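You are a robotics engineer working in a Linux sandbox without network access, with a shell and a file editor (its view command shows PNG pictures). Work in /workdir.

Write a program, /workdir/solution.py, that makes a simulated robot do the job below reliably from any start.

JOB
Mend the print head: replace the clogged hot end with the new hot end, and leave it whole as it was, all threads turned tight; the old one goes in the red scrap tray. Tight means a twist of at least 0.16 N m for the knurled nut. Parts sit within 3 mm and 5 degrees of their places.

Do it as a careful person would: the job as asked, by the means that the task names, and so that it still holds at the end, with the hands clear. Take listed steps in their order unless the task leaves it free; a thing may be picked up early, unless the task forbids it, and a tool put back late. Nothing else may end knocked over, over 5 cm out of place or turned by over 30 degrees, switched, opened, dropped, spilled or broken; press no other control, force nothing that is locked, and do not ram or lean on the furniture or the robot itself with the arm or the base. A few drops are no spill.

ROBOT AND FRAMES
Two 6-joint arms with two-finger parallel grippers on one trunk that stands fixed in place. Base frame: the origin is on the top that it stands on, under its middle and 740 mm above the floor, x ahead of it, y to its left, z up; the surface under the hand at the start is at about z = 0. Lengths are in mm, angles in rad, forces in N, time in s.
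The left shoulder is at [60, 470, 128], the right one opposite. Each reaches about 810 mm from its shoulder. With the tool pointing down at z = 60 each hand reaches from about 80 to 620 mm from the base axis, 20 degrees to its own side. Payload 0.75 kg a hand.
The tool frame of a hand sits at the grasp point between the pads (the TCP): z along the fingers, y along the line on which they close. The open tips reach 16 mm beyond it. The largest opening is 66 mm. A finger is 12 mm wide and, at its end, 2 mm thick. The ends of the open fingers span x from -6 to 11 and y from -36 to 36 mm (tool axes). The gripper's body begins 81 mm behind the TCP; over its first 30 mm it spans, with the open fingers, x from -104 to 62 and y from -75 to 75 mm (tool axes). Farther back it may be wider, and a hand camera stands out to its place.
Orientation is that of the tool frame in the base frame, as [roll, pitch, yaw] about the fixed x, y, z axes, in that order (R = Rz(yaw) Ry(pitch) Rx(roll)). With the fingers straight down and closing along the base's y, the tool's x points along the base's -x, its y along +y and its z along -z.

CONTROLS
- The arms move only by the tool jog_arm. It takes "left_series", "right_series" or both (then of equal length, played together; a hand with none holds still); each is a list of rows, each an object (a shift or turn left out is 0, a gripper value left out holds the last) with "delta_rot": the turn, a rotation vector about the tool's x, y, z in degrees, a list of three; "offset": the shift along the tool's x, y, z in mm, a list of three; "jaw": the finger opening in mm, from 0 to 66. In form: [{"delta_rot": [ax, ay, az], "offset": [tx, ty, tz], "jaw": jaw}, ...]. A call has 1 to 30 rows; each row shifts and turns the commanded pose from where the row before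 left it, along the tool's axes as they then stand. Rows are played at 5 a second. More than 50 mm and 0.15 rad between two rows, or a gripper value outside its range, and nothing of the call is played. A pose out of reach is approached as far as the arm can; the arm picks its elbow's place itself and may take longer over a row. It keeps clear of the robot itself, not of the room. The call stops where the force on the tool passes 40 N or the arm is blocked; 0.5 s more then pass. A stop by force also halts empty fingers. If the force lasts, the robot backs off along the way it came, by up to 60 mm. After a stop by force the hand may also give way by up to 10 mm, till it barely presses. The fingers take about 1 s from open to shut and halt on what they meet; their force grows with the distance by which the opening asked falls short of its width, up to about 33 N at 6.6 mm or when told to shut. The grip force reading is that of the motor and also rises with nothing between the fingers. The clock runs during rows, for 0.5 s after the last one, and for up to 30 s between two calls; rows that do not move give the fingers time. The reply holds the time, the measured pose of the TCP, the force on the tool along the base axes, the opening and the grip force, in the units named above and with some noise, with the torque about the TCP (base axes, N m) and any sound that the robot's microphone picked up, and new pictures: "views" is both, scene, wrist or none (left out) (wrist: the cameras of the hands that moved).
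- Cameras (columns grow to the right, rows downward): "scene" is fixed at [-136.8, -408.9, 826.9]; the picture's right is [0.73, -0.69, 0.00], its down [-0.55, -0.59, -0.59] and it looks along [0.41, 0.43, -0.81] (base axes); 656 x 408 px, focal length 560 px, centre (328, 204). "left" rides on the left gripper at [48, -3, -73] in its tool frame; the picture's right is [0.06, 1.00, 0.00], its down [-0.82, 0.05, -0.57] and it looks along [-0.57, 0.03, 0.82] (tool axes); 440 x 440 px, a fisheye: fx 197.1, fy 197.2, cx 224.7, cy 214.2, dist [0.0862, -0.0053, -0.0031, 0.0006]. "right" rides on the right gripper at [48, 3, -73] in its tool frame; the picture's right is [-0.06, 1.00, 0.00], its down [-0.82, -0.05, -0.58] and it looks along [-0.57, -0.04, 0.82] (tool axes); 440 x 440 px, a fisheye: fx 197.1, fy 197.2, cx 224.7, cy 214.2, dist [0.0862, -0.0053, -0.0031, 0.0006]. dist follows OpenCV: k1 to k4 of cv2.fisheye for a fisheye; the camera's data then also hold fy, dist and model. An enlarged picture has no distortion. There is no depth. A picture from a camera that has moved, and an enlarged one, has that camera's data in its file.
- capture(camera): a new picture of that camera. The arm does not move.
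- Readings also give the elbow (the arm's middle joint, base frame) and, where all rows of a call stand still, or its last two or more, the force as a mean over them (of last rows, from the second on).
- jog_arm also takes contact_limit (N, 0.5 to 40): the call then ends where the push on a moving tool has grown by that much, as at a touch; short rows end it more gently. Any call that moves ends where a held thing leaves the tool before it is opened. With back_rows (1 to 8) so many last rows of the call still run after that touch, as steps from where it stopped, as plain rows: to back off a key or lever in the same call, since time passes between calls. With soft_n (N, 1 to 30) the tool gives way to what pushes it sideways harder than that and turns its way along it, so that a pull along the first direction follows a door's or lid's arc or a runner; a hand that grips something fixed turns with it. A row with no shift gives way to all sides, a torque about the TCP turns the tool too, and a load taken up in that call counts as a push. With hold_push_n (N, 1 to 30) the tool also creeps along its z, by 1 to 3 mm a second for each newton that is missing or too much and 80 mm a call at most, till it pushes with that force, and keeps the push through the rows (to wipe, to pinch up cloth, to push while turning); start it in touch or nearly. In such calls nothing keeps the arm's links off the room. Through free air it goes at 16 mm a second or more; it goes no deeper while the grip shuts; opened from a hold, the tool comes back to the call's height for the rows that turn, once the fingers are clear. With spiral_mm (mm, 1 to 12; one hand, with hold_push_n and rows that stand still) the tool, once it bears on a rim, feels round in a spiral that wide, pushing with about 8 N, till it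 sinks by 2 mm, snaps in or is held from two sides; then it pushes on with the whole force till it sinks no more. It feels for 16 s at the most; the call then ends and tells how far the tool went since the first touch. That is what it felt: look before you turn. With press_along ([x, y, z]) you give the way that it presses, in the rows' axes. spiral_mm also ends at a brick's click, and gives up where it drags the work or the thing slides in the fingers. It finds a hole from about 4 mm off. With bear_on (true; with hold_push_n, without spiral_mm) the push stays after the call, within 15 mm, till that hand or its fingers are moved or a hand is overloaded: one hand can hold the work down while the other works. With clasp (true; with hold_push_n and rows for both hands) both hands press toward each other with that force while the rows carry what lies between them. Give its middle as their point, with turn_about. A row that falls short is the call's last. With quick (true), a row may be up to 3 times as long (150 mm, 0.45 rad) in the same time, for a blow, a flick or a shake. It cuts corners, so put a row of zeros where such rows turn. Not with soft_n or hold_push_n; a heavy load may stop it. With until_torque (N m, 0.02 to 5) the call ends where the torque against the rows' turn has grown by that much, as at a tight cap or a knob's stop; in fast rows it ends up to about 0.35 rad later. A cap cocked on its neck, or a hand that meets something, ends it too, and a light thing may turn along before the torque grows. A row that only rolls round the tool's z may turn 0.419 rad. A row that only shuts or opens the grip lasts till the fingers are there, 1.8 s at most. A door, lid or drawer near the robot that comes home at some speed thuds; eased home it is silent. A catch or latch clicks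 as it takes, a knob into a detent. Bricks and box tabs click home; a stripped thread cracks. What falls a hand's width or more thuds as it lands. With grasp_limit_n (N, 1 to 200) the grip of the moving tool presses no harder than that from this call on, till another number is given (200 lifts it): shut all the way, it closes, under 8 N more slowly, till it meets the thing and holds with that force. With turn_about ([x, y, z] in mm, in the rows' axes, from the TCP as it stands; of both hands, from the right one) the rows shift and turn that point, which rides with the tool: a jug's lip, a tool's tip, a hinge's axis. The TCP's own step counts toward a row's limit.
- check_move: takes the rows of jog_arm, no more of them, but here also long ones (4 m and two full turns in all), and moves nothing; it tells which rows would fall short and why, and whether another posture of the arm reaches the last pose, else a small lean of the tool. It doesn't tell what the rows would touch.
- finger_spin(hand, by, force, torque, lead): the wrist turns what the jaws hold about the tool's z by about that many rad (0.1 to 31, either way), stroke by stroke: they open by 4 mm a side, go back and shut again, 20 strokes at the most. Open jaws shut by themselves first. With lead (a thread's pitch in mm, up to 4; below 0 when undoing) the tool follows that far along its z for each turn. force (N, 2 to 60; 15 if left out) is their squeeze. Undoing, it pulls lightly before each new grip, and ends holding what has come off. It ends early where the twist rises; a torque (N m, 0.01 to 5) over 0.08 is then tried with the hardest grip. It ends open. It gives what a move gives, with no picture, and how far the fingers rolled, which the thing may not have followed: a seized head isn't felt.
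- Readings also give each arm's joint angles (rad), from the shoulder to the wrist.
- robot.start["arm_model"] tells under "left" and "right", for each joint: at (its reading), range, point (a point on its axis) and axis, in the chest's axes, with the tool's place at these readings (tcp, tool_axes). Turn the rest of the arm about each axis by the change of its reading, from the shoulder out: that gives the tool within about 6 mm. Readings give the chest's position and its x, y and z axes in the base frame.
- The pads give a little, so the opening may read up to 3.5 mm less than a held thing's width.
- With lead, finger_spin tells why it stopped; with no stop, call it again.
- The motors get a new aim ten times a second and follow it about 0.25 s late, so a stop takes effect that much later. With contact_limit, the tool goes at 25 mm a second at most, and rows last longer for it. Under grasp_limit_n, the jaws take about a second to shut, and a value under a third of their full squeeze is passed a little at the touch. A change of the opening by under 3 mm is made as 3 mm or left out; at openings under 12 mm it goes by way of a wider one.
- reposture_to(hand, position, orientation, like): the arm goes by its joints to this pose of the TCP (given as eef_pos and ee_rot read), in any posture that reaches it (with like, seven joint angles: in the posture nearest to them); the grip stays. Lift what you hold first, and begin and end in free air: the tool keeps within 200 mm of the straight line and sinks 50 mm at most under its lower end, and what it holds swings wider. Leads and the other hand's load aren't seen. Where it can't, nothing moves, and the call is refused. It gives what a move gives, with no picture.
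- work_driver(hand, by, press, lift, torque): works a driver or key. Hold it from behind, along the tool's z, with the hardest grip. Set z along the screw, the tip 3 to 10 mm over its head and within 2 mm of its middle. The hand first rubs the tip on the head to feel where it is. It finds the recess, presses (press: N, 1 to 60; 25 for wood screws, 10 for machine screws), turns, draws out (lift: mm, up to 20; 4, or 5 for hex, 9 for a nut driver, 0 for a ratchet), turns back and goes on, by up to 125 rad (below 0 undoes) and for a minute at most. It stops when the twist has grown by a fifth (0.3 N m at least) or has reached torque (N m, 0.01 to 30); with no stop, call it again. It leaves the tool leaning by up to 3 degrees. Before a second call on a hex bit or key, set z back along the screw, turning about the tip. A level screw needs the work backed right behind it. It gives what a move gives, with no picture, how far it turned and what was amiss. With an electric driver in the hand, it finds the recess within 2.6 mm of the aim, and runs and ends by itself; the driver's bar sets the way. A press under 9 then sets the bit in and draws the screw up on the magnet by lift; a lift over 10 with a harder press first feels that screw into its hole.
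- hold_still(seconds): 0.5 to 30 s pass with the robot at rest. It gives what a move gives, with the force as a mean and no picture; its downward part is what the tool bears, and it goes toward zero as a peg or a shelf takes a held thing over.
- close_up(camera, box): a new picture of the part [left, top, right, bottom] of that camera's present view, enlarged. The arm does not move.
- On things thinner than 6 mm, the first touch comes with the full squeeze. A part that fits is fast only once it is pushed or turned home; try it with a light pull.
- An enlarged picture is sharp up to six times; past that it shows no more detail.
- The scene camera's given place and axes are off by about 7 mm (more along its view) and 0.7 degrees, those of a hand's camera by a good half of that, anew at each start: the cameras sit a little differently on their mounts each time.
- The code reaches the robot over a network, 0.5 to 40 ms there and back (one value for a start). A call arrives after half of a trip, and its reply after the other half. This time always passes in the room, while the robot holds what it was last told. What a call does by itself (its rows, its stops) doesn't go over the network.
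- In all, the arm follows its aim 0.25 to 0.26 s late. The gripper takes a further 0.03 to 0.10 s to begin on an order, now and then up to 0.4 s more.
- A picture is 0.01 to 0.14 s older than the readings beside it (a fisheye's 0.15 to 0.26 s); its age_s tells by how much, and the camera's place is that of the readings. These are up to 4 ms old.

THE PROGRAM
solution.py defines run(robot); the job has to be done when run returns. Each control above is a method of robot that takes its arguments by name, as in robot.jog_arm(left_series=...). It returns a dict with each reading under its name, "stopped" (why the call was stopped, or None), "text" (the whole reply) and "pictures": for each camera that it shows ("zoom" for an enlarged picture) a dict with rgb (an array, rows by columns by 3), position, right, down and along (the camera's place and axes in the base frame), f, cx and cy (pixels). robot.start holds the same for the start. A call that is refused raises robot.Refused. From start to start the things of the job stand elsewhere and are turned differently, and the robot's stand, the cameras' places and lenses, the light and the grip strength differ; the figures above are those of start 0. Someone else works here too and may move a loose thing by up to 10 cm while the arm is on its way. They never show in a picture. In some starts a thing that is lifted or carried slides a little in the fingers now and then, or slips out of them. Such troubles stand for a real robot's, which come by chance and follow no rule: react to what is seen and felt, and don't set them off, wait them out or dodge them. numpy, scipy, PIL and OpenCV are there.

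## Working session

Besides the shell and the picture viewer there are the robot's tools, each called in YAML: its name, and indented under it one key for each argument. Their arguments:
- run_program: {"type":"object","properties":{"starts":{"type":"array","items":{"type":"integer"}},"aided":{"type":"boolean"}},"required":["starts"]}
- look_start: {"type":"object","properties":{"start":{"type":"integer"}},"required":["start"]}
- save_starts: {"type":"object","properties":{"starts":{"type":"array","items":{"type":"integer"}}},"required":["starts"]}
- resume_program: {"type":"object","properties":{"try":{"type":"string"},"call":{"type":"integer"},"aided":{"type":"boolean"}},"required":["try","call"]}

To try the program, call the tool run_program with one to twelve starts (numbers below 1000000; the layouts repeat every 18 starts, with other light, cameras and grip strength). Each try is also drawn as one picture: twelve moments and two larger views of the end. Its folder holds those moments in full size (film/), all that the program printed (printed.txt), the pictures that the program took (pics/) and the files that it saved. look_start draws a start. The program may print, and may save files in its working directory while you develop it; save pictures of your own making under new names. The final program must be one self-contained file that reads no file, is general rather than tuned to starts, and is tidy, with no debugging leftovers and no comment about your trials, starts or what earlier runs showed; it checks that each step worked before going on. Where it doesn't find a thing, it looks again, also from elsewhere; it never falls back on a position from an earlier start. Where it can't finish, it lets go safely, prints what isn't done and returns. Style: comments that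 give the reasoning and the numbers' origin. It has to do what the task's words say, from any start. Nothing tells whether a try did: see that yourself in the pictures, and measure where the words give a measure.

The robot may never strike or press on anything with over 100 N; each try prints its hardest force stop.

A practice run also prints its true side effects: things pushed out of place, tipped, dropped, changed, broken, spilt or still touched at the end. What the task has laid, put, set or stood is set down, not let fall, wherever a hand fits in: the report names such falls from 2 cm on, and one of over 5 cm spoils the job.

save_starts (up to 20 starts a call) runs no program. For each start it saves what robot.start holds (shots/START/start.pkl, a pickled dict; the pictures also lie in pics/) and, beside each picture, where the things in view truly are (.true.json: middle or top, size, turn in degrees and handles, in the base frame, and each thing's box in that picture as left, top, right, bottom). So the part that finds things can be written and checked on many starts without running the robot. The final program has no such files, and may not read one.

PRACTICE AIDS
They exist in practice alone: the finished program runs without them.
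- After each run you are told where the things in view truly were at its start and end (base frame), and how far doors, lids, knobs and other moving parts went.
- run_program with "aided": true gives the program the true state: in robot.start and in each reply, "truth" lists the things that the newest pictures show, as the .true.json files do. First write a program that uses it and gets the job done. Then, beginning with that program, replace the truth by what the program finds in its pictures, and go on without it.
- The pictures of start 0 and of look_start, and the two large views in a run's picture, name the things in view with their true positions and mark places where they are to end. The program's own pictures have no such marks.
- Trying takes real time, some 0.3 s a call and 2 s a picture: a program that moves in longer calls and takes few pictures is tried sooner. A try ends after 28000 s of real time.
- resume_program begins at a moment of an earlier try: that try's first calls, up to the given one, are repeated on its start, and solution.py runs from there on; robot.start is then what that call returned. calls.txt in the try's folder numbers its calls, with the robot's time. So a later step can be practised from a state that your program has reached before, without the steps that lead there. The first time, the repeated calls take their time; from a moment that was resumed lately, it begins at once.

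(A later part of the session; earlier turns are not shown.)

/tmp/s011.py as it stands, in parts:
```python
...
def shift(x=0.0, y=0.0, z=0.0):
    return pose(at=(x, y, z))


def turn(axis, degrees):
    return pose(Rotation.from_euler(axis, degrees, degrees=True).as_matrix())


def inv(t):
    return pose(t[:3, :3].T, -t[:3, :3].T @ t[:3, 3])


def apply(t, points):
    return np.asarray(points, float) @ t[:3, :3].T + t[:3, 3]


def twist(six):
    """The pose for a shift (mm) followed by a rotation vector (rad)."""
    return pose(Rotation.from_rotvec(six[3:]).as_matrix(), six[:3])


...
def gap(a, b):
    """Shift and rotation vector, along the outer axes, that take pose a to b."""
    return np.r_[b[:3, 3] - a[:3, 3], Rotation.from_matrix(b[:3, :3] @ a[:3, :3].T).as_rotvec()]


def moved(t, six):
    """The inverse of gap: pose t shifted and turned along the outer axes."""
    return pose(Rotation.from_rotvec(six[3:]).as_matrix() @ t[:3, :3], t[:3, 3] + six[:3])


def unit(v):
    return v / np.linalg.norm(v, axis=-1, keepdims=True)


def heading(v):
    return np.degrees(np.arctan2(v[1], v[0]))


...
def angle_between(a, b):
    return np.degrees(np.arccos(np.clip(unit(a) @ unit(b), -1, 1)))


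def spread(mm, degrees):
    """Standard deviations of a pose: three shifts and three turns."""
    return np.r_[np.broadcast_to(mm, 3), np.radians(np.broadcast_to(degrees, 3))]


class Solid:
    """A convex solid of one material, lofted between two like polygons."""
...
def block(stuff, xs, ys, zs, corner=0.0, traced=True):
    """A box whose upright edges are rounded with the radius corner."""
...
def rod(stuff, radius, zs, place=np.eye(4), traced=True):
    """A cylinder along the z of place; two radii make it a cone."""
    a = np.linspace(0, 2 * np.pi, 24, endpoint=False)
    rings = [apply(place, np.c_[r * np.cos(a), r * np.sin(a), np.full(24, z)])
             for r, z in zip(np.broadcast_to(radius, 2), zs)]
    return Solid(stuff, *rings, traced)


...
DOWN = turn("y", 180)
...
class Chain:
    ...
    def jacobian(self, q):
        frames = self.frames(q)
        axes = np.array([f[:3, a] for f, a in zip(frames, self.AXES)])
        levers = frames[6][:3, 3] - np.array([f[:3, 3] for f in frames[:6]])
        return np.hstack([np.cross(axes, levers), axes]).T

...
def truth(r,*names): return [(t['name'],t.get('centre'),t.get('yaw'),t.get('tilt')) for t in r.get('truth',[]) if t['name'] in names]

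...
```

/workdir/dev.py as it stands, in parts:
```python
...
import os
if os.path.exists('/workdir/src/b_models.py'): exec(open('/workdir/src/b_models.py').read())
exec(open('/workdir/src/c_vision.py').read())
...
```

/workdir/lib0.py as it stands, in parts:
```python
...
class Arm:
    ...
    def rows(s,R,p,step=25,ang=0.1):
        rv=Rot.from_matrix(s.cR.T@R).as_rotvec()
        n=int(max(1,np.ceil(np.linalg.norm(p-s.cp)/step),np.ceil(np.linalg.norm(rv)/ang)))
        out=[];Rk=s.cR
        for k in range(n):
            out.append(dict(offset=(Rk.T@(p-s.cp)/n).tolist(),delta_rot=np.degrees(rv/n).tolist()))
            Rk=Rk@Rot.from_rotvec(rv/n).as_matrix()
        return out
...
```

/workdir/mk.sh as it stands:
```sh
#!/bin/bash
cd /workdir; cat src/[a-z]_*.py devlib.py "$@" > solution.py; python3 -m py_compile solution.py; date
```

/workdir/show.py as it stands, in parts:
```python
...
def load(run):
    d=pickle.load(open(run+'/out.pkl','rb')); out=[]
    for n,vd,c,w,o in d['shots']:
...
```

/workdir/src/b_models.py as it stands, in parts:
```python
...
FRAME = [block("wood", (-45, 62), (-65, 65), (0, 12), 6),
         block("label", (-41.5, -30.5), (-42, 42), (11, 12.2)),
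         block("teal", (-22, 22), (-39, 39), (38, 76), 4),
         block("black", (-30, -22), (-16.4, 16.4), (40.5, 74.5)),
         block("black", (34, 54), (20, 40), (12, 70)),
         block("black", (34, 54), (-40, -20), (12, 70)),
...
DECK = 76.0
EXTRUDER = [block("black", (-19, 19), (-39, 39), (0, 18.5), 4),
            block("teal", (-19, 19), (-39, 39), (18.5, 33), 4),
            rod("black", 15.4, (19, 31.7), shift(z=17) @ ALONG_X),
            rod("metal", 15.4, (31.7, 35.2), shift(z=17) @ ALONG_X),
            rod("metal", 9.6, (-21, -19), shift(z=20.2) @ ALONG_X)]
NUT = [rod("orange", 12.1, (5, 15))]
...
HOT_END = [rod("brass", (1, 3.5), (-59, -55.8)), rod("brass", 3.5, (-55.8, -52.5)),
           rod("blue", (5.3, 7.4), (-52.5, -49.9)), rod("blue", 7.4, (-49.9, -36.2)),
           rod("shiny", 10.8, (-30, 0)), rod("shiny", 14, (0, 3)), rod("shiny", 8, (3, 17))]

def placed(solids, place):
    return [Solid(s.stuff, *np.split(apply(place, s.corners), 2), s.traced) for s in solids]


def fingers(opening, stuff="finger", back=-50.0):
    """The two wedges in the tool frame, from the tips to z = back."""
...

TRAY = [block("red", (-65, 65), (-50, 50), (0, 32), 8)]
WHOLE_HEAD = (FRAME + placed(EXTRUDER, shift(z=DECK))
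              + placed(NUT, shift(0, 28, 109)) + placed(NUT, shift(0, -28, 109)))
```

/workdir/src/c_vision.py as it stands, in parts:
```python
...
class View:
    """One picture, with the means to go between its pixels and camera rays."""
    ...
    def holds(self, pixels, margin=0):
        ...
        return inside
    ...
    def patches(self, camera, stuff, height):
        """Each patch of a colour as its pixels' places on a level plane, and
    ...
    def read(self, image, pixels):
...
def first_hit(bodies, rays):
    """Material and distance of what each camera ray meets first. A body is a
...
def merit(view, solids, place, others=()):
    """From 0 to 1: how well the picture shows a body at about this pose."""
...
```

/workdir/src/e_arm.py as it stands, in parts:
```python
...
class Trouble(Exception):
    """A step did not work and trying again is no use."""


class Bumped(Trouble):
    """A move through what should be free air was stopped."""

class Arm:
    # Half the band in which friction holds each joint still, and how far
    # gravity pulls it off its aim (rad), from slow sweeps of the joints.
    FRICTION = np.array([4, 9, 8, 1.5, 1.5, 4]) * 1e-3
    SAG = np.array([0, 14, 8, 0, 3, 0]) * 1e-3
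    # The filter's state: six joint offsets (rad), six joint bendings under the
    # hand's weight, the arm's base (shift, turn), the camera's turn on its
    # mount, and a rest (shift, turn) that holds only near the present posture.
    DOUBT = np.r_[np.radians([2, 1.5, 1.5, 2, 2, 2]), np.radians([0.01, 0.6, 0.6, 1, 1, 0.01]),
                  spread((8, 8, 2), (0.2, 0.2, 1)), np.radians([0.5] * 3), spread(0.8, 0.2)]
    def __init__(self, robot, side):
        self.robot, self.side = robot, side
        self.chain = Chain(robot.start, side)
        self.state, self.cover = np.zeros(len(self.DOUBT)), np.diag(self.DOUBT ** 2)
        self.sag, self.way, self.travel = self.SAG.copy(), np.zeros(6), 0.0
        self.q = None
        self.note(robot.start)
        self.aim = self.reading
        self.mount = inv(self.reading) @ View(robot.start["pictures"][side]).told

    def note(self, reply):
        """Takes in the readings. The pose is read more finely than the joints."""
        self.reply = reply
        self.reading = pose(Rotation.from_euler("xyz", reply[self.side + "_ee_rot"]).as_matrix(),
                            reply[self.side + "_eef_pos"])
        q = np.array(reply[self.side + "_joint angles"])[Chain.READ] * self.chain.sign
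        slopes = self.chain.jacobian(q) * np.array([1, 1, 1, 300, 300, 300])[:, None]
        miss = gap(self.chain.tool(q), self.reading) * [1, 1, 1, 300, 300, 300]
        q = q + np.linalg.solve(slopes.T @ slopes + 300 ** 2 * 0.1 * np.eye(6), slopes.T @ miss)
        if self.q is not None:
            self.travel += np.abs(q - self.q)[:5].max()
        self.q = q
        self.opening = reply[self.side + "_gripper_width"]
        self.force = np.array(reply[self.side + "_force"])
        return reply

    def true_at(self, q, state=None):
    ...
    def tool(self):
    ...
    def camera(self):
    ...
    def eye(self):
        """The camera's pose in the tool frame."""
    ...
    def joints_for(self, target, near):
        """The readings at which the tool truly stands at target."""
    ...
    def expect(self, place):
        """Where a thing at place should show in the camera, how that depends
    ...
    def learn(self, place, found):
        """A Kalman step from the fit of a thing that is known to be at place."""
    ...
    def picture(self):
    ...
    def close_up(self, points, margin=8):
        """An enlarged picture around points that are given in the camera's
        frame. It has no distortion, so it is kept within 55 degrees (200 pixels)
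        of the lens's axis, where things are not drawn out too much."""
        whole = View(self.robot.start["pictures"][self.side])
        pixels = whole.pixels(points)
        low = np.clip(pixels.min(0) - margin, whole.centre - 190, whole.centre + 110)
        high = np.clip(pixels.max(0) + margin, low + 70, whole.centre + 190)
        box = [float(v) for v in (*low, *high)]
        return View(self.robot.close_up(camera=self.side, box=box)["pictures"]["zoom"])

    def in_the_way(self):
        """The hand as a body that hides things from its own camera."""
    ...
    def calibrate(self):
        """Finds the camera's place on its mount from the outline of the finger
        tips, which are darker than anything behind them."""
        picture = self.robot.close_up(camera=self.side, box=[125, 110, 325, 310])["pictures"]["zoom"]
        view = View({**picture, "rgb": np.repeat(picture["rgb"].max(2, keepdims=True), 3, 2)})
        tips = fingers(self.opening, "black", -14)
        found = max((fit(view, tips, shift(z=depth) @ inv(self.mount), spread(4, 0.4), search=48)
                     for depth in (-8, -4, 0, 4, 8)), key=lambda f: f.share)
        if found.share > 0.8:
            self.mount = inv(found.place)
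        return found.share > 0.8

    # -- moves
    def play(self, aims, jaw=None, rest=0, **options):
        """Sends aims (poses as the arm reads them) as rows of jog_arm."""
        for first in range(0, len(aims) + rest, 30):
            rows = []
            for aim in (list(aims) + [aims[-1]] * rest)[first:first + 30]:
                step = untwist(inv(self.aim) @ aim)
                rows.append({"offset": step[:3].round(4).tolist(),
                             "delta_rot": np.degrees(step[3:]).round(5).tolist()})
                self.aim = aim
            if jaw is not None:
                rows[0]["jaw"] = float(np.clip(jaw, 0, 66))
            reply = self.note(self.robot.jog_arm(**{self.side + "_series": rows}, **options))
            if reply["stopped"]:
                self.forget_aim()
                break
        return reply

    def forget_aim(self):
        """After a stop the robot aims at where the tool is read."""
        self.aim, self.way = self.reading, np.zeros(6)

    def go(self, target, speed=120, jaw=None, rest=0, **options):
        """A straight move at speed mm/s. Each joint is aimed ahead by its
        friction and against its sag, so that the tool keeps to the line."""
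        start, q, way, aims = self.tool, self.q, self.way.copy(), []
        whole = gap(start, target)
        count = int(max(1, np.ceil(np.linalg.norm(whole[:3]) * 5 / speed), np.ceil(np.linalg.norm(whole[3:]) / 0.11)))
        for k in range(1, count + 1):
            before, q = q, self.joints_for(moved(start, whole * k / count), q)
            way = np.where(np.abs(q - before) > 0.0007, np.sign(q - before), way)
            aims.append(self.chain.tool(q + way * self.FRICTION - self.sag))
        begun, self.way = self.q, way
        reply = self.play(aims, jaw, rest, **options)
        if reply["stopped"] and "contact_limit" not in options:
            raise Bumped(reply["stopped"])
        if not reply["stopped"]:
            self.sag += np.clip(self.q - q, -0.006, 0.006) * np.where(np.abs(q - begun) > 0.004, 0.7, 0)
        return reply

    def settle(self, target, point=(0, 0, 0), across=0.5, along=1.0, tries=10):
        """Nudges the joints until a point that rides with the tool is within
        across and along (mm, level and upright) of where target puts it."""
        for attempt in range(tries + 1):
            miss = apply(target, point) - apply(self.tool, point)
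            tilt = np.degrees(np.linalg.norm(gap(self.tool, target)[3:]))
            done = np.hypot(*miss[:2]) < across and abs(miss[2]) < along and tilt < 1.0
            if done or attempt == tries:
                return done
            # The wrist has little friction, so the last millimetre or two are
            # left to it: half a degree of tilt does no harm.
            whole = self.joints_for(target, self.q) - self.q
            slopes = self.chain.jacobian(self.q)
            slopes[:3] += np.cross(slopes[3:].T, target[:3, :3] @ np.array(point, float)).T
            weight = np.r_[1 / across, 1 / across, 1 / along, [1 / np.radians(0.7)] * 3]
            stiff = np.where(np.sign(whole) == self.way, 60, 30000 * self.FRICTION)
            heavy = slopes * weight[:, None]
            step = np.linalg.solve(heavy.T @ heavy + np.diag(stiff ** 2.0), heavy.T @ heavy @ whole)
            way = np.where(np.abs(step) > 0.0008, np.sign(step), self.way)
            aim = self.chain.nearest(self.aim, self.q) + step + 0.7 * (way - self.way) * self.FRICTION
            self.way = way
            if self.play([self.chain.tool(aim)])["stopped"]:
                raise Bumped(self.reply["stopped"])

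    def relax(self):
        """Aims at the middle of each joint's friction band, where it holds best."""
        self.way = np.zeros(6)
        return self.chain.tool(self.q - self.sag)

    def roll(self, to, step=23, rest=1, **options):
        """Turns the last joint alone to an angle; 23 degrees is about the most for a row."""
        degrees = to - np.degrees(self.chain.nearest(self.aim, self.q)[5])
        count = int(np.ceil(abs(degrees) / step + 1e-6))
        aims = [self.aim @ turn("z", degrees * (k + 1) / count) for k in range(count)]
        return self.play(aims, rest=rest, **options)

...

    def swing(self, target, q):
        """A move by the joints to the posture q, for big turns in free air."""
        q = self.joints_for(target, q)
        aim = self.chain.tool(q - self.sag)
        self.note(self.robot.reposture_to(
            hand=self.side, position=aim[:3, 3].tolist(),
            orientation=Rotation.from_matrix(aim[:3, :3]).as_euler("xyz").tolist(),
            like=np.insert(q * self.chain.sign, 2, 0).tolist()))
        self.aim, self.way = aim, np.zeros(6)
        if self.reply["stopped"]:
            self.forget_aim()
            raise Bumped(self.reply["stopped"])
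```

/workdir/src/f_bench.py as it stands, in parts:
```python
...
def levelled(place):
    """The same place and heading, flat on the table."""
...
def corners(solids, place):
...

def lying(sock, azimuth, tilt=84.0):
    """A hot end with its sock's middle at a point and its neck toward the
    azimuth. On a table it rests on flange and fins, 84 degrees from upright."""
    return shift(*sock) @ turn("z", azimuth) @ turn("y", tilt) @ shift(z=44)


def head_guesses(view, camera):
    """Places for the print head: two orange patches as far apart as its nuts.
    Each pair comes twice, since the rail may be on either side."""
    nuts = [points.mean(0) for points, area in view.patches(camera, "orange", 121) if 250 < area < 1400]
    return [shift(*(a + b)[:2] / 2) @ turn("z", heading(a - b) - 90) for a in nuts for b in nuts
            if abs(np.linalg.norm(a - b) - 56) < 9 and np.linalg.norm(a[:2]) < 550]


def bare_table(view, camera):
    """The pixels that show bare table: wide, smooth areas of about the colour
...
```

View /workdir/v/a.png

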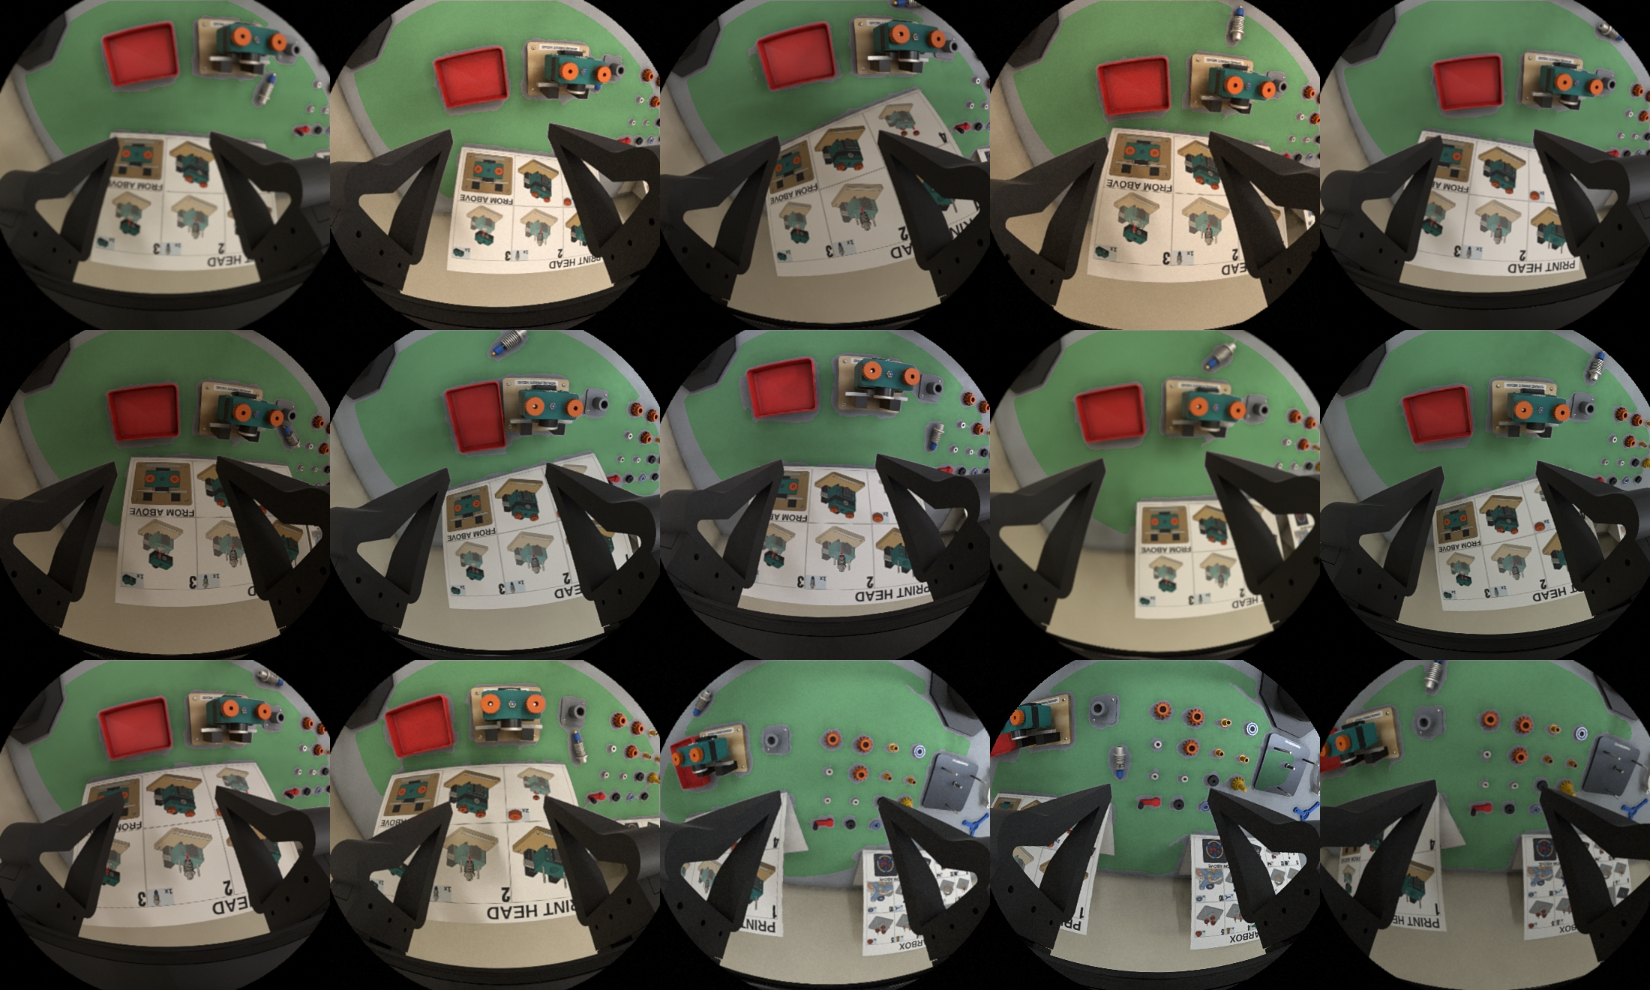

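```bash
cd /workdir
python3 - <<'E'
s=open('src/e_arm.py').read()
a=s.index('    def go(self'); b=s.index('    def settle(')
s=s[:a]+'''    def line(self, q, target, speed):
        """Postures, a row apart, on the straight line from posture q to target."""
        start, postures = self.true_at(q), []
        whole = gap(start, target)
        count = int(np.ceil(max(1e-3, np.linalg.norm(whole[:3]) * 5 / speed, np.linalg.norm(whole[3:]) / 0.11)))
        for k in range(1, count + 1):
            q = self.joints_for(moved(start, whole * k / count), q)
            postures.append(q)
        return postures

    def arc(self, q, goal, speed):
        """Postures, a row apart, with all joints turning evenly from q to goal."""
        rates = np.array([self.chain.jacobian(p) @ (goal - q) for p in np.linspace(q, goal, 7)])
        count = np.ceil(max(1e-3, np.linalg.norm(rates[:, :3], axis=1).max() * 5 / speed,
                            np.linalg.norm(rates[:, 3:], axis=1).max() / 0.11))
        return list(np.linspace(q, goal, int(count) + 1)[1:])

    def follow(self, postures, jaw=None, rest=0, **options):
        """Each joint is aimed ahead by its friction and against its sag, so
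        that the tool keeps to the way. What is left over corrects the sag."""
        begun, aims = self.q, []
        for before, q in zip([begun] + postures, postures):
            self.way = np.where(np.abs(q - before) > 0.0007, np.sign(q - before), self.way)
            aims.append(self.chain.tool(q + self.way * self.FRICTION - self.sag))
        if self.play(aims, jaw, rest, **options):
            return False
        left = self.q - postures[-1]
        if rest:
            self.sag += np.clip(left, -0.006, 0.006) * np.where(np.abs(postures[-1] - begun) > 0.004, 0.7, 0)
        return True

    def go(self, target, speed=60, jaw=None, rest=1, **options):
        """A straight move at speed mm/s; false if a touch ended it."""
        return self.follow(self.line(self.q, target, speed), jaw, rest, **options)

'''+s[b:]
s=s.replace('''        """Sends aims (poses as the arm reads them) as rows of jog_arm."""
''','''        """Sends aims (poses as the arm reads them) as rows of jog_arm. Returns
        whether a stop that the options ask for came; any other is raised."""
''')
s=s.replace('''            if reply["stopped"]:
                self.forget_aim()
                break
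        return reply

    def forget_aim(self):
        """After a stop the robot aims at where the tool is read."""
        self.aim, self.way = self.reading, np.zeros(6)
''','''            if reply["stopped"]:
                # After a stop the robot aims at where the tool is read.
                self.aim, self.way = self.reading, np.zeros(6)
            if self.held and jaw is None and self.opening < self.held.width - 4:
                raise Dropped("the %s slipped out of the fingers" % self.held.name)
            if reply["stopped"]:
                if "contact_limit" in options or "until_torque" in options:
                    return True
                raise Bumped(reply["stopped"])
        return False
''')
s=s.replace('''            if self.play([self.chain.tool(aim)])["stopped"]:
                raise Bumped(self.reply["stopped"])
''','''            self.play([self.chain.tool(aim)])
''')
s=s[:s.index('    def swing(')].rstrip()+'\n'
a=s.index('    def relax(');b=s.index('    def roll(')
s=s[:a]+s[b:]
s=s.replace('''class Arm:
''','''class Dropped(Trouble):
    """The held thing has left the fingers."""


class Arm:
''')
s=s.replace('''    """A step did not work and trying again is no use."""''','''    """A step did not work."""''')
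s=s.replace("        self.q = None\n","        self.q = self.held = None\n")
s=s.replace("        self.mount = inv(self.reading) @ View(robot.start[\"pictures\"][side]).told\n","        self.lens = View(robot.start[\"pictures\"][side])\n        self.mount, self.calibrated = inv(self.reading) @ self.lens.told, False\n")
s=s.replace('''        whole = View(self.robot.start["pictures"][self.side])
''','''        whole = self.lens
''')
s=s.replace('''            self.mount = inv(found.place)
        return found.share > 0.8
''','''            self.mount, self.calibrated = inv(found.place), True
''')
s=s.replace('''        self.force = np.array(reply[self.side + "_force"])
''','''        self.force, self.torque = np.array(reply[self.side + "_force"]), np.array(reply[self.side + "_wrist_torque"])
''')
open('src/e_arm.py','w').write(s)

s=open('src/b_models.py').read()
s=s[:s.index('\nTRAY =')]
s=s.replace('''

def placed(''','''TRAY = [block("red", (-65, 65), (-50, 50), (0, 32), 8)]
# Only to be kept clear of: the studs, the screwed-down stand beside the head,
# and the robot's own trunk (in the base frame).
STUD, STUD_TOP = 28.0, 116.0
FRAME += [rod("shiny", 2.5, (DECK, STUD_TOP), shift(y=side * STUD), traced=False) for side in (1, -1)]
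STAND = [block("grey", (-34, 22), (112, 168), (0, 6)), rod("grey", 15, (6, 33), shift(-6, 140))]
TRUNK = [rod("black", 48, (0, 70)), rod("black", 30, (70, 700))]


def placed(''')
s+='''

def sprinkle(solids, spacing):
    """Points all over the faces of some solids, about spacing apart."""
    points = []
    for solid in solids:
        foot, top = np.split(solid.corners, 2)
        ring = np.linspace(0, len(foot), int(np.linalg.norm(np.roll(foot, 1, 0) - foot, axis=1).sum() / spacing) + 4)
        ring = np.r_[ring, np.arange(4)] if len(foot) == 4 else ring
        foot, top = [np.stack([np.interp(ring, np.arange(len(r)), c, period=len(r)) for c in r.T], 1) for r in (foot, top)]
        points += list(np.linspace(foot, top, int(np.linalg.norm(top - foot, axis=1).max() / spacing) + 2))
        for end in (foot, top):
            rings = int(np.linalg.norm(end - end.mean(0), axis=1).max() / spacing)
            points += list(np.linspace(end, end.mean(0, keepdims=True), rings + 2)[1:-1])
    return np.vstack(points)


# The gripper's body as the robot's data give it, the camera, and the wrist.
HAND = sprinkle([block("finger", (-104, 62), (-75, 75), (-111, -81)), block("finger", (28, 62), (-22, 22), (-81, -66)),
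                 block("finger", (-18, 18), (-62, 62), (-81, -50)), block("finger", (-40, 40), (-45, 45), (-230, -111))], 20)
'''
open('src/b_models.py','w').write(s)

s=open('src/f_bench.py').read()
a=s.index('def lying');b=s.index('def head_guesses')
s=s[:a]+s[b:]
s+='''

class Thing:
    """A loose part. Its place is None while it is lost; grip is its pose in the
    tool frame while it is held, and width the opening that holds it."""

    # How far a guess from a picture may be off, in the part's own axes.
    DOUBT = spread((4, 4, 2), (1, 1, 5))

    def __init__(self, name, solids):
        self.name, self.solids = name, solids
        self.points = sprinkle(solids, 8)
        self.place = self.last_place = self.grip = None
        self.width = 0.0


def long_way(points):
    """The level pose of the smallest rectangle round some points, x along it."""
    (x, y), (length, width), degrees = cv2.minAreaRect(np.float32(points[:, :2]))
    return shift(x, y) @ turn("z", degrees + 90 * (length < width))


class Tray(Thing):
    def guesses(self, view, camera):
        return [long_way(points) for points, area in view.patches(camera, "red", 28) if area > 5000]


class Extruder(Thing):
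    def guesses(self, view, camera):
        return [long_way(points) @ turn("z", way) for points, area in view.patches(camera, "teal", 31)
                if 1800 < area < 5500 for way in (90, -90)]


class Nut(Thing):
    DOUBT = spread((4, 4, 2), (1, 1, 0.1))

    def guesses(self, view, camera):
        return [shift(*points.mean(0)[:2]) for points, area in view.patches(camera, "orange", 11) if 300 < area < 1000]


class HotEnd(Thing):
    DOUBT = spread((3, 4, 4), (6, 4, 0.1))

    def guesses(self, view, camera):
        """From each blue patch of a sock's size, the likeliest ways for the rest.
        On the table it rests on flange and fins, 84 degrees from upright; it
        is steeper where it leans on something."""
        found = []
        for points, area in view.patches(camera, "blue", 10):
            if 60 < area < 520:
                ways = [shift(*points.mean(0)) @ turn("z", azimuth) @ turn("y", tilt) @ shift(z=44)
                        for azimuth in range(0, 360, 15) for tilt in (84,)]
                found += sorted(ways, key=lambda w: -merit(view, self.solids, inv(camera) @ w))[:2]
        return found


class Bench:
    """The print head, the loose parts, the leaflet and a map of the table."""

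    CELL, CORNER = 4.0, np.array([-40.0, -480.0])
    UNSEEN, FREE, TAKEN = 0, 1, 2
    # What else lies on the table (the parts of another kit) is about this high.
    CLUTTER = 35.0

    def __init__(self):
        self.head, self.leaflet = None, []
        self.nuts = [Nut("knurled nut", NUT), Nut("knurled nut", NUT)]
        self.extruder, self.tray = Extruder("extruder", EXTRUDER), Tray("scrap tray", TRAY)
        self.old, self.new = HotEnd("clogged hot end", HOT_END), HotEnd("new hot end", HOT_END)
        self.things = self.nuts + [self.extruder, self.tray, self.old, self.new]
        self.map = np.zeros((150, 225), int)
        self.cells = np.stack(np.meshgrid(*map(np.arange, self.map.shape), [0], indexing="ij"), -1)[:, :, 0] * self.CELL
        self.cells[..., :2] += self.CORNER
        self.to_clutter = np.full(self.map.shape, 99.0)

    def seat(self, thing):
        """Where a part sits in the whole print head."""
        if thing in self.nuts:
            return self.head @ shift(0, STUD * (2 * self.nuts.index(thing) - 1), DECK + 33)
        return self.head @ shift(z=DECK)

    def bodies(self, without=()):
        """Solids and place of all that stands still."""
        fixed = [(TRUNK, np.eye(4))] + self.leaflet
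        if self.head is not None and "head" not in without:
            fixed += [(FRAME, self.head), (STAND, self.head)]
        return fixed + [(t.solids, t.place) for t in self.things if t.place is not None and t not in without]

    def seen_by(self, arm, without=()):
        """The same in an arm's camera, with the hand and what it holds."""
        bodies = [(solids, inv(arm.camera) @ place) for solids, place in self.bodies(without)] + [arm.in_the_way()]
        if arm.held and arm.held not in without:
            bodies.append((arm.held.solids, inv(arm.eye) @ arm.held.grip))
        return bodies

    def on_map(self, values, points):
        index = np.round((points[..., :2] - self.CORNER) / self.CELL).astype(int)
        return values[tuple(np.moveaxis(np.clip(index, 0, np.array(self.map.shape) - 1), -1, 0))]

    def chart(self, arm, view):
        """Enters in the map what a picture shows of the table."""
        points = apply(inv(arm.camera), self.cells)
        pixels = view.pixels(points)
        bare = view.read(bare_table(view, arm.camera).astype(np.float32), pixels) > 0.5
        stuff, _ = first_hit(self.seen_by(arm), unit(points.reshape(-1, 3)))
        # Known things and the hand hide the table, give or take three cells.
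        hidden = ndimage.binary_dilation((stuff != "table").reshape(self.map.shape), iterations=3)
        # Rays over 50 degrees from upright would draw small things out too far.
        steep = np.linalg.norm(self.cells[..., :2] - arm.camera[:2, 3], axis=2) < 1.2 * arm.camera[2, 3]
        shown = view.holds(pixels, 8) & steep
        self.map[shown & ~hidden & ~bare] = self.TAKEN
        self.map[shown & bare & (stuff == "table").reshape(self.map.shape)] = self.FREE
        self.forget(np.zeros(self.map.shape, bool))

    def forget(self, cells):
        """Strikes clutter from some cells of the map, and specks everywhere."""
        taken = ndimage.binary_opening((self.map == self.TAKEN) & ~cells, np.ones((2, 2)))
        self.map[(self.map == self.TAKEN) & ~taken] = self.UNSEEN
        self.to_clutter = np.minimum(ndimage.distance_transform_edt(~taken) * self.CELL, 99.0)

    def put(self, thing, place):
        """Notes a thing's place; clutter that the map had there was the thing."""
        thing.place = thing.last_place = place
        level = self.cells.reshape(-1, 3) + apply(place, thing.points.mean(0))[2] * Z
        self.forget(self.distance(level, [(thing.solids, place)]).reshape(self.map.shape) < 20)

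    def find_leaflet(self):
        """The leaflet stands behind the head and leans away from it, rising 2 mm
        for each 1. Its foot is the longest line with free table before it and
        none behind; it ends where the table shows behind that line."""
        along, best = np.arange(-500, 500, self.CELL), (25, None, None)
        for degrees in range(-36, 37, 2):
            frame = self.head @ turn("z", degrees)
            lines = np.stack(np.meshgrid(np.arange(62, 400, self.CELL), along, [0], indexing="ij"), -1)[:, :, 0]
            state = self.on_map(self.map, apply(frame, lines))
            foot = (state[:-7] == self.FREE) & (state[2:-5] == self.TAKEN) & (state[7:] == self.TAKEN)
            row = np.argmax(foot.sum(1))
            if foot[row].sum() > best[0]:
                stretches, _ = ndimage.label(state[row + 4] != self.FREE)
                stretch = along[stretches == np.argmax(np.bincount(stretches[foot[row]])[1:]) + 1]
                best = foot[row].sum(), frame @ shift(lines[row, 0, 0]), (stretch[0] - 15, stretch[-1] + 15)
        if best[1] is not None:
            side = [(0, 0), (200, 0), (200, 270), (135, 270)]
            self.leaflet = [([Solid("label", *[[(x, y, z) for x, z in side] for y in best[2]], traced=False)], best[1])]

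    @staticmethod
    def distance(points, bodies):
        """From each point to the nearest body; a little short near edges."""
        nearest = np.full(len(points), np.inf)
        for solids, place in bodies:
            local = apply(inv(place), points)
            for solid in solids:
                nearest = np.minimum(nearest, (local @ solid.normals.T - solid.offsets).max(1))
        return nearest

    def room(self, points, without=()):
        """The least distance of some points from all that is on the table."""
        clutter = np.maximum(self.on_map(self.to_clutter, points), points[:, 2] - self.CLUTTER)
        return min(self.distance(points, self.bodies(without)).min(), clutter.min())

    # -- looking

    def sight_head(self, arm, view=None):
        """Teaches an arm where it is from a picture of the print head."""
        seen, _, doubt = arm.expect(self.head)
        parts = [self.extruder] if self.extruder.place is not None and np.allclose(
            self.extruder.place, self.seat(self.extruder)) else []
        solids = FRAME + (placed(EXTRUDER, shift(z=DECK)) if parts else [])
        view = view or arm.close_up(corners(solids, seen))
        reach = 2.5 * np.linalg.norm(doubt[:3]) * view.focal[0] / np.linalg.norm(seen[:3, 3])
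        found = fit(view, solids, seen, 2 * doubt + spread(1, 0.3), self.seen_by(arm, parts + ["head"]),
                    search=min(3 * round(reach / 3), 60) if reach > 9 else 0)
        if found.share < 0.55 or found.count < 40:
            return False
        arm.learn(self.head, found)
        return True

    def measure(self, arm, thing, place, doubt):
        """Fits a thing that is near place in an enlarged picture."""
        seen = inv(arm.camera) @ place
        view = arm.close_up(corners(thing.solids, seen), margin=14)
        others = self.seen_by(arm, [thing])
        found = fit(view, thing.solids, seen, doubt, others)
        if found.share < 0.7:
            found = max(found, fit(view, thing.solids, seen, doubt, others, search=45), key=lambda f: f.share)
        found.place = arm.camera @ found.place
        return found

    def spot(self, arm, view, thing):
        """Searches a whole picture for a thing, and notes its place if it is there."""
        others, fits = self.seen_by(arm, [thing]), []
        for guess in thing.guesses(view, arm.camera):
            middle = apply(guess, thing.points.mean(0))[None]
            if np.linalg.norm(middle) < 560 and self.distance(middle, self.bodies([thing, self.tray]))[0] > 3:
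                fits.append(fit(view, thing.solids, inv(arm.camera) @ guess, thing.DOUBT, others, reaches=(5, 3, 3)))
        for rough in sorted(fits, key=lambda f: -f.share)[:3]:
            if rough.share > 0.5:
                found = self.measure(arm, thing, arm.camera @ rough.place, thing.DOUBT)
                if found.share > 0.6 and found.count > 30:
                    self.put(thing, found.place)
                    return True
        return False
'''
open('src/f_bench.py','w').write(s)
E
cat > src/g_hands.py <<'E'


# ---------------------------------------------------------------------------
# Handling: ways through free air, finding, picking up and setting down.
# ---------------------------------------------------------------------------


class Hands:
    # Tool places from which a wrist camera overlooks the work, best first.
    LOOKOUTS = [("right", (200, -150, 260)), ("left", (210, 150, 260)), ("right", (270, -20, 240)),
                ("left", (300, 110, 250)), ("right", (150, -20, 240)), ("right", (260, -250, 240))]

    def __init__(self, robot):
        self.arms = {side: Arm(robot, side) for side in ("right", "left")}
        self.right = self.arms["right"]
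        self.bench = Bench()
        self.working = None

    # -- ways

    def outline(self, arm, opening=None):
        """Points on a hand and its load, in the tool frame."""
        points = [HAND, sprinkle(fingers(arm.opening if opening is None else opening), 9)]
        return np.vstack(points + ([apply(arm.held.grip, arm.held.points)] if arm.held else []))

    @staticmethod
    def easy(arm, q):
        """A wall may stand close behind an arm, so its upper arm leans back by
        0.25 rad at most; a wrist that is nearly straight can't follow rows."""
        return q[1] > -0.25 and q[4] > 0.3

    def posture(self, arm, target):
        """The easy posture for a tool pose, with 0.12 rad to spare in each joint."""
        return next((q for q in arm.chain.postures(target, 0.12) if self.easy(arm, q)), None)

    def travel(self, arm, target, jaw=None, speed=150):
        """Up, across and down to target, no higher than it takes to pass
        everything by 12 mm."""
        if self.working not in (None, arm):
            self.rest(self.working)
        self.working = arm
        near = self.posture(arm, target)
        if near is None:
            raise Trouble("a pose is out of the %s arm's reach" % arm.side)
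        points, here = self.outline(arm, max(arm.opening, jaw or 0)), arm.tool
        low = min(here[2, 3], target[2, 3])
        for height in np.arange(low, 360, 15):
            try:
                up = arm.line(arm.q, shift(z=max(height - here[2, 3], 0)) @ here, 80)
                above = arm.joints_for(shift(z=max(height - target[2, 3], 0)) @ target, near)
                across, down = arm.arc(up[-1], above, speed), arm.line(above, target, 80)
            except Trouble:
                continue
            passes = [apply(arm.true_at(q), points) for q in across]
            if all(self.easy(arm, q) or not self.easy(arm, arm.q) for q in across) and all(
                    p[:, 2].min() > 12 and self.bench.room(p) > 12 for p in passes):
                if jaw is not None and height > here[2, 3]:
                    arm.follow(up)
                    up = []
                return arm.follow(up + across + down, jaw, rest=2)
        raise Trouble("the %s arm finds no free way" % arm.side)

    def rest(self, arm):
        """Takes an arm off the work, to above the leaflets and to its own side."""
        self.working = None
        self.travel(arm, shift(380, np.sign(arm.chain.shoulder[1]) * 420, 320) @ DOWN, speed=200)
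        self.working = None

    # -- finding

    def look_from(self, side, place):
        arm = self.arms[side]
        self.travel(arm, shift(*place) @ DOWN, jaw=66, speed=200)
        if not arm.calibrated:
            arm.calibrate()
        return arm, arm.picture()

    def find_head(self, arm, view):
        bench, fits = self.bench, []
        seats = [shift(0, side * STUD, DECK + 33) for side in (1, -1)]
        whole = FRAME + placed(EXTRUDER, shift(z=DECK)) + placed(NUT, seats[0]) + placed(NUT, seats[1])
        for guess in head_guesses(view, arm.camera):
            fits.append(fit(view, whole, inv(arm.camera) @ guess, spread(8, 4), [arm.in_the_way()], search=9))
        found = max(fits, key=lambda f: f.share, default=None)
        if found is None or found.share < 0.7:
            return False
        # The picture tells how the camera is tilted; with that known, the
        # head's place is taken anew and the arm's base is put back on its own.
        bench.head = levelled(arm.camera @ found.place)
        arm.learn(bench.head, found)
        bench.head = levelled(inv(twist(arm.state[12:18] * [1, 1, 0, 0, 0, 1])) @ bench.head)
        arm.state[[12, 13, 17]] = 0
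        for thing in bench.nuts + [bench.extruder, bench.old]:
            thing.place = bench.seat(thing)
        return True

    def survey(self):
        """Finds the print head, the tray, the new hot end and the leaflet."""
        bench, sides = self.bench, set()
        self.rest(self.arms["left"])
        for side, place in self.LOOKOUTS:
            arm, view = self.look_from(side, place)
            if bench.head is None and not self.find_head(arm, view):
                continue
            bench.sight_head(arm, view)
            bench.sight_head(arm)
            for thing in (bench.tray, bench.new):
                if thing.place is None:
                    bench.spot(arm, view, thing)
            bench.chart(arm, view)
            sides.add(side)
            if len(sides) == 2 and self.right.calibrated and bench.tray.place is not None and bench.new.place is not None:
                bench.find_leaflet()
                return
        raise Trouble("the print head, the scrap tray or the new hot end is not to be seen")
E
cat > devlib.py <<'E'

import pickle,io,time
np.set_printoptions(precision=2,suppress=True,linewidth=200)
def log(*a):
    with open('log.txt','a') as f: print(*a,file=f)
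def deg6(v): return np.r_[v[:3],np.degrees(v[3:])]
def extra(r): return [l[:300] for l in r['text'].split('\n') if not l.startswith(('left','right','chest','time'))]
class Spy:
    def __init__(s,r): s.r=r; s.n=0; s.start=r.start; s.Refused=r.Refused; s.truth={}; s.t=0; s.eat(r.start)
    def eat(s,x):
        s.t=x.get('time',s.t)
        if x.get('truth'): s.last=x['truth']
        for t in x.get('truth') or []: s.truth[t['name']]=t
    def __getattr__(s,k):
        def f(**a):
            x=getattr(s.r,k)(**a); s.n+=1; s.eat(x)
            if x.get('stopped'): log('   STOP',s.n,x['stopped'][:140])
            e=[l for l in extra(x) if l.startswith(('sound','heard','microphone'))]
            if e: log('   SOUND',s.n,e)
            return x
        return f
SPY=[None]
class _P(pickle.Pickler):
    def persistent_id(s,o):
        if isinstance(o,Spy): return 'robot'
        if isinstance(o,type) and globals().get(o.__name__) is o and o.__module__==Arm.__module__: return o.__name__
class _U(pickle.Unpickler):
    def persistent_load(s,n): return SPY[0] if n=='robot' else globals()[n]
def save(o,name):
    with open(name,'wb') as f: _P(f).dump(o)
def restore(path): return _U(open(path,'rb')).load()
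def checkpoint(job,name):
    save((job,SPY[0].n),'ck_%s.pkl'%name); log('== %s call %d t %.0f'%(name,SPY[0].n,SPY[0].t))
FITS=[]
_fit=fit
def fit(view,solids,guess,doubt,others=(),search=0,reaches=(12,8,5,3,3)):
    f=_fit(view,solids,guess,doubt,others,search,reaches)
    FITS.append((SPY[0].n if SPY[0] else 0,view,solids,guess,doubt,others,search,f.place.copy(),f.share,f.count)); return f
def dump():
    V={}
    for e in FITS: V.setdefault(id(e[1]),{k:v for k,v in e[1].__dict__.items() if k not in ('smooth','tones')})
    save([(e[0],V[id(e[1])])+e[2:] for e in FITS],'fits.pkl')
E
cat > exp.py <<'E'
def run(robot):
  SPY[0]=robot=Spy(robot)
  try: run2(robot)
  finally: dump()
def run2(robot):
    j=Hands(robot)
    try: j.survey()
    finally: checkpoint(j,'survey')
    b=j.bench; T=robot.truth
    H0=shift(*(np.array(T['extruder']['centre'])*[1,1,0]+[-7,0,0])); C=H0@inv(b.head)
    log('head err',(b.head[:2,3]-H0[:2,3]).round(1),heading(b.head[:3,0]).round(1),'hot',(apply(C@b.new.place,(0,0,-21))-T['new hot end']['centre']).round(1),'az %.0f tilt %.0f'%(heading((C@b.new.place)[:3,2]),angle_between(b.new.place[:3,2],Z)),'tray',(apply(C@b.tray.place,(0,0,16))-T['red scrap tray']['centre']).round(1),[a.calibrated for a in j.arms.values()])
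E
./mk.sh exp.py
```

```text
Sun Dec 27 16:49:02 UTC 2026
```

run_program:
  starts: [1]
  aided: true

```text
start 1: the program ran to its end; ended at 14 s after 13 calls; force stops 0; side effects: none; picture: runs/015_start1/film.png
truly, at the start (base frame, mm): new hot end middle [260.0, 49.0, 12.0], turned 128.0 degrees; extruder middle [248.0, -40.0, 94.0], turned -90.0 degrees; knurled nut middle [241.0, -12.0, 116.0], turned -90.0 degrees; knurled nut middle [241.0, -68.0, 116.0], turned -90.0 degrees; scrap top [256.0, -215.0, 4.0], turned -87.0 degrees; red scrap tray middle [256.0, -215.0, 16.0], turned -87.0 degrees; spacer middle [303.0, 218.0, 6.0], turned -99.0 degrees; planet gear middle [234.0, 221.0, 11.0], turned -72.0 degrees; spacer middle [372.0, 217.0, 6.0], turned -101.0 degrees; print head leaflet middle [566.0, -91.0, 133.0], turned -103.0 degrees; crank middle [438.0, 209.0, 16.0], turned -82.0 degrees; planet gear middle [302.0, 286.0, 11.0], turned -77.0 degrees; planet gear middle [239.0, 287.0, 11.0], turned -115.0 degrees; spacer middle [371.0, 284.0, 6.0], turned -92.0 degrees; thumb nut middle [437.0, 280.0, 8.0], turned -90.0 degrees; brass bush middle [303.0, 350.0, 11.0], turned -109.0 degrees
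truly, at the end (base frame, mm): new hot end middle [260.0, 49.0, 12.0], turned 128.0 degrees; extruder middle [248.0, -40.0, 94.0], turned -90.0 degrees; knurled nut middle [241.0, -12.0, 116.0], turned -90.0 degrees; knurled nut middle [241.0, -68.0, 116.0], turned -90.0 degrees; scrap top [256.0, -215.0, 4.0], turned -87.0 degrees; planet gear middle [234.0, 221.0, 11.0], turned -72.0 degrees; spacer middle [303.0, 218.0, 6.0], turned -99.0 degrees; planet gear middle [239.0, 287.0, 11.0], turned -115.0 degrees; planet gear middle [302.0, 286.0, 11.0], turned -77.0 degrees; spacer middle [372.0, 217.0, 6.0], turned -101.0 degrees; brass bush middle [237.0, 350.0, 11.0], turned -109.0 degrees; spacer middle [371.0, 284.0, 6.0], turned -92.0 degrees; brass bush middle [303.0, 350.0, 11.0], turned -109.0 degrees; crank middle [438.0, 209.0, 16.0], turned -82.0 degrees; thumb nut middle [437.0, 280.0, 8.0], turned -90.0 degrees; large bearing middle [235.0, 415.0, 4.0], turned -97.0 degrees
```

```bash
cd /workdir; d=$(ls -d runs/* | tail -1); echo $d; cut -c1-200 $d/log.txt
```

```text
runs/015_start1
== survey call 13 t 13
head err [-9.5  0.1] 1.5 hot [-0.4 -0.1 -1.6] az -153 tilt 86 tray [ 0.8 -0.9 -2.1] [True, True]
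```

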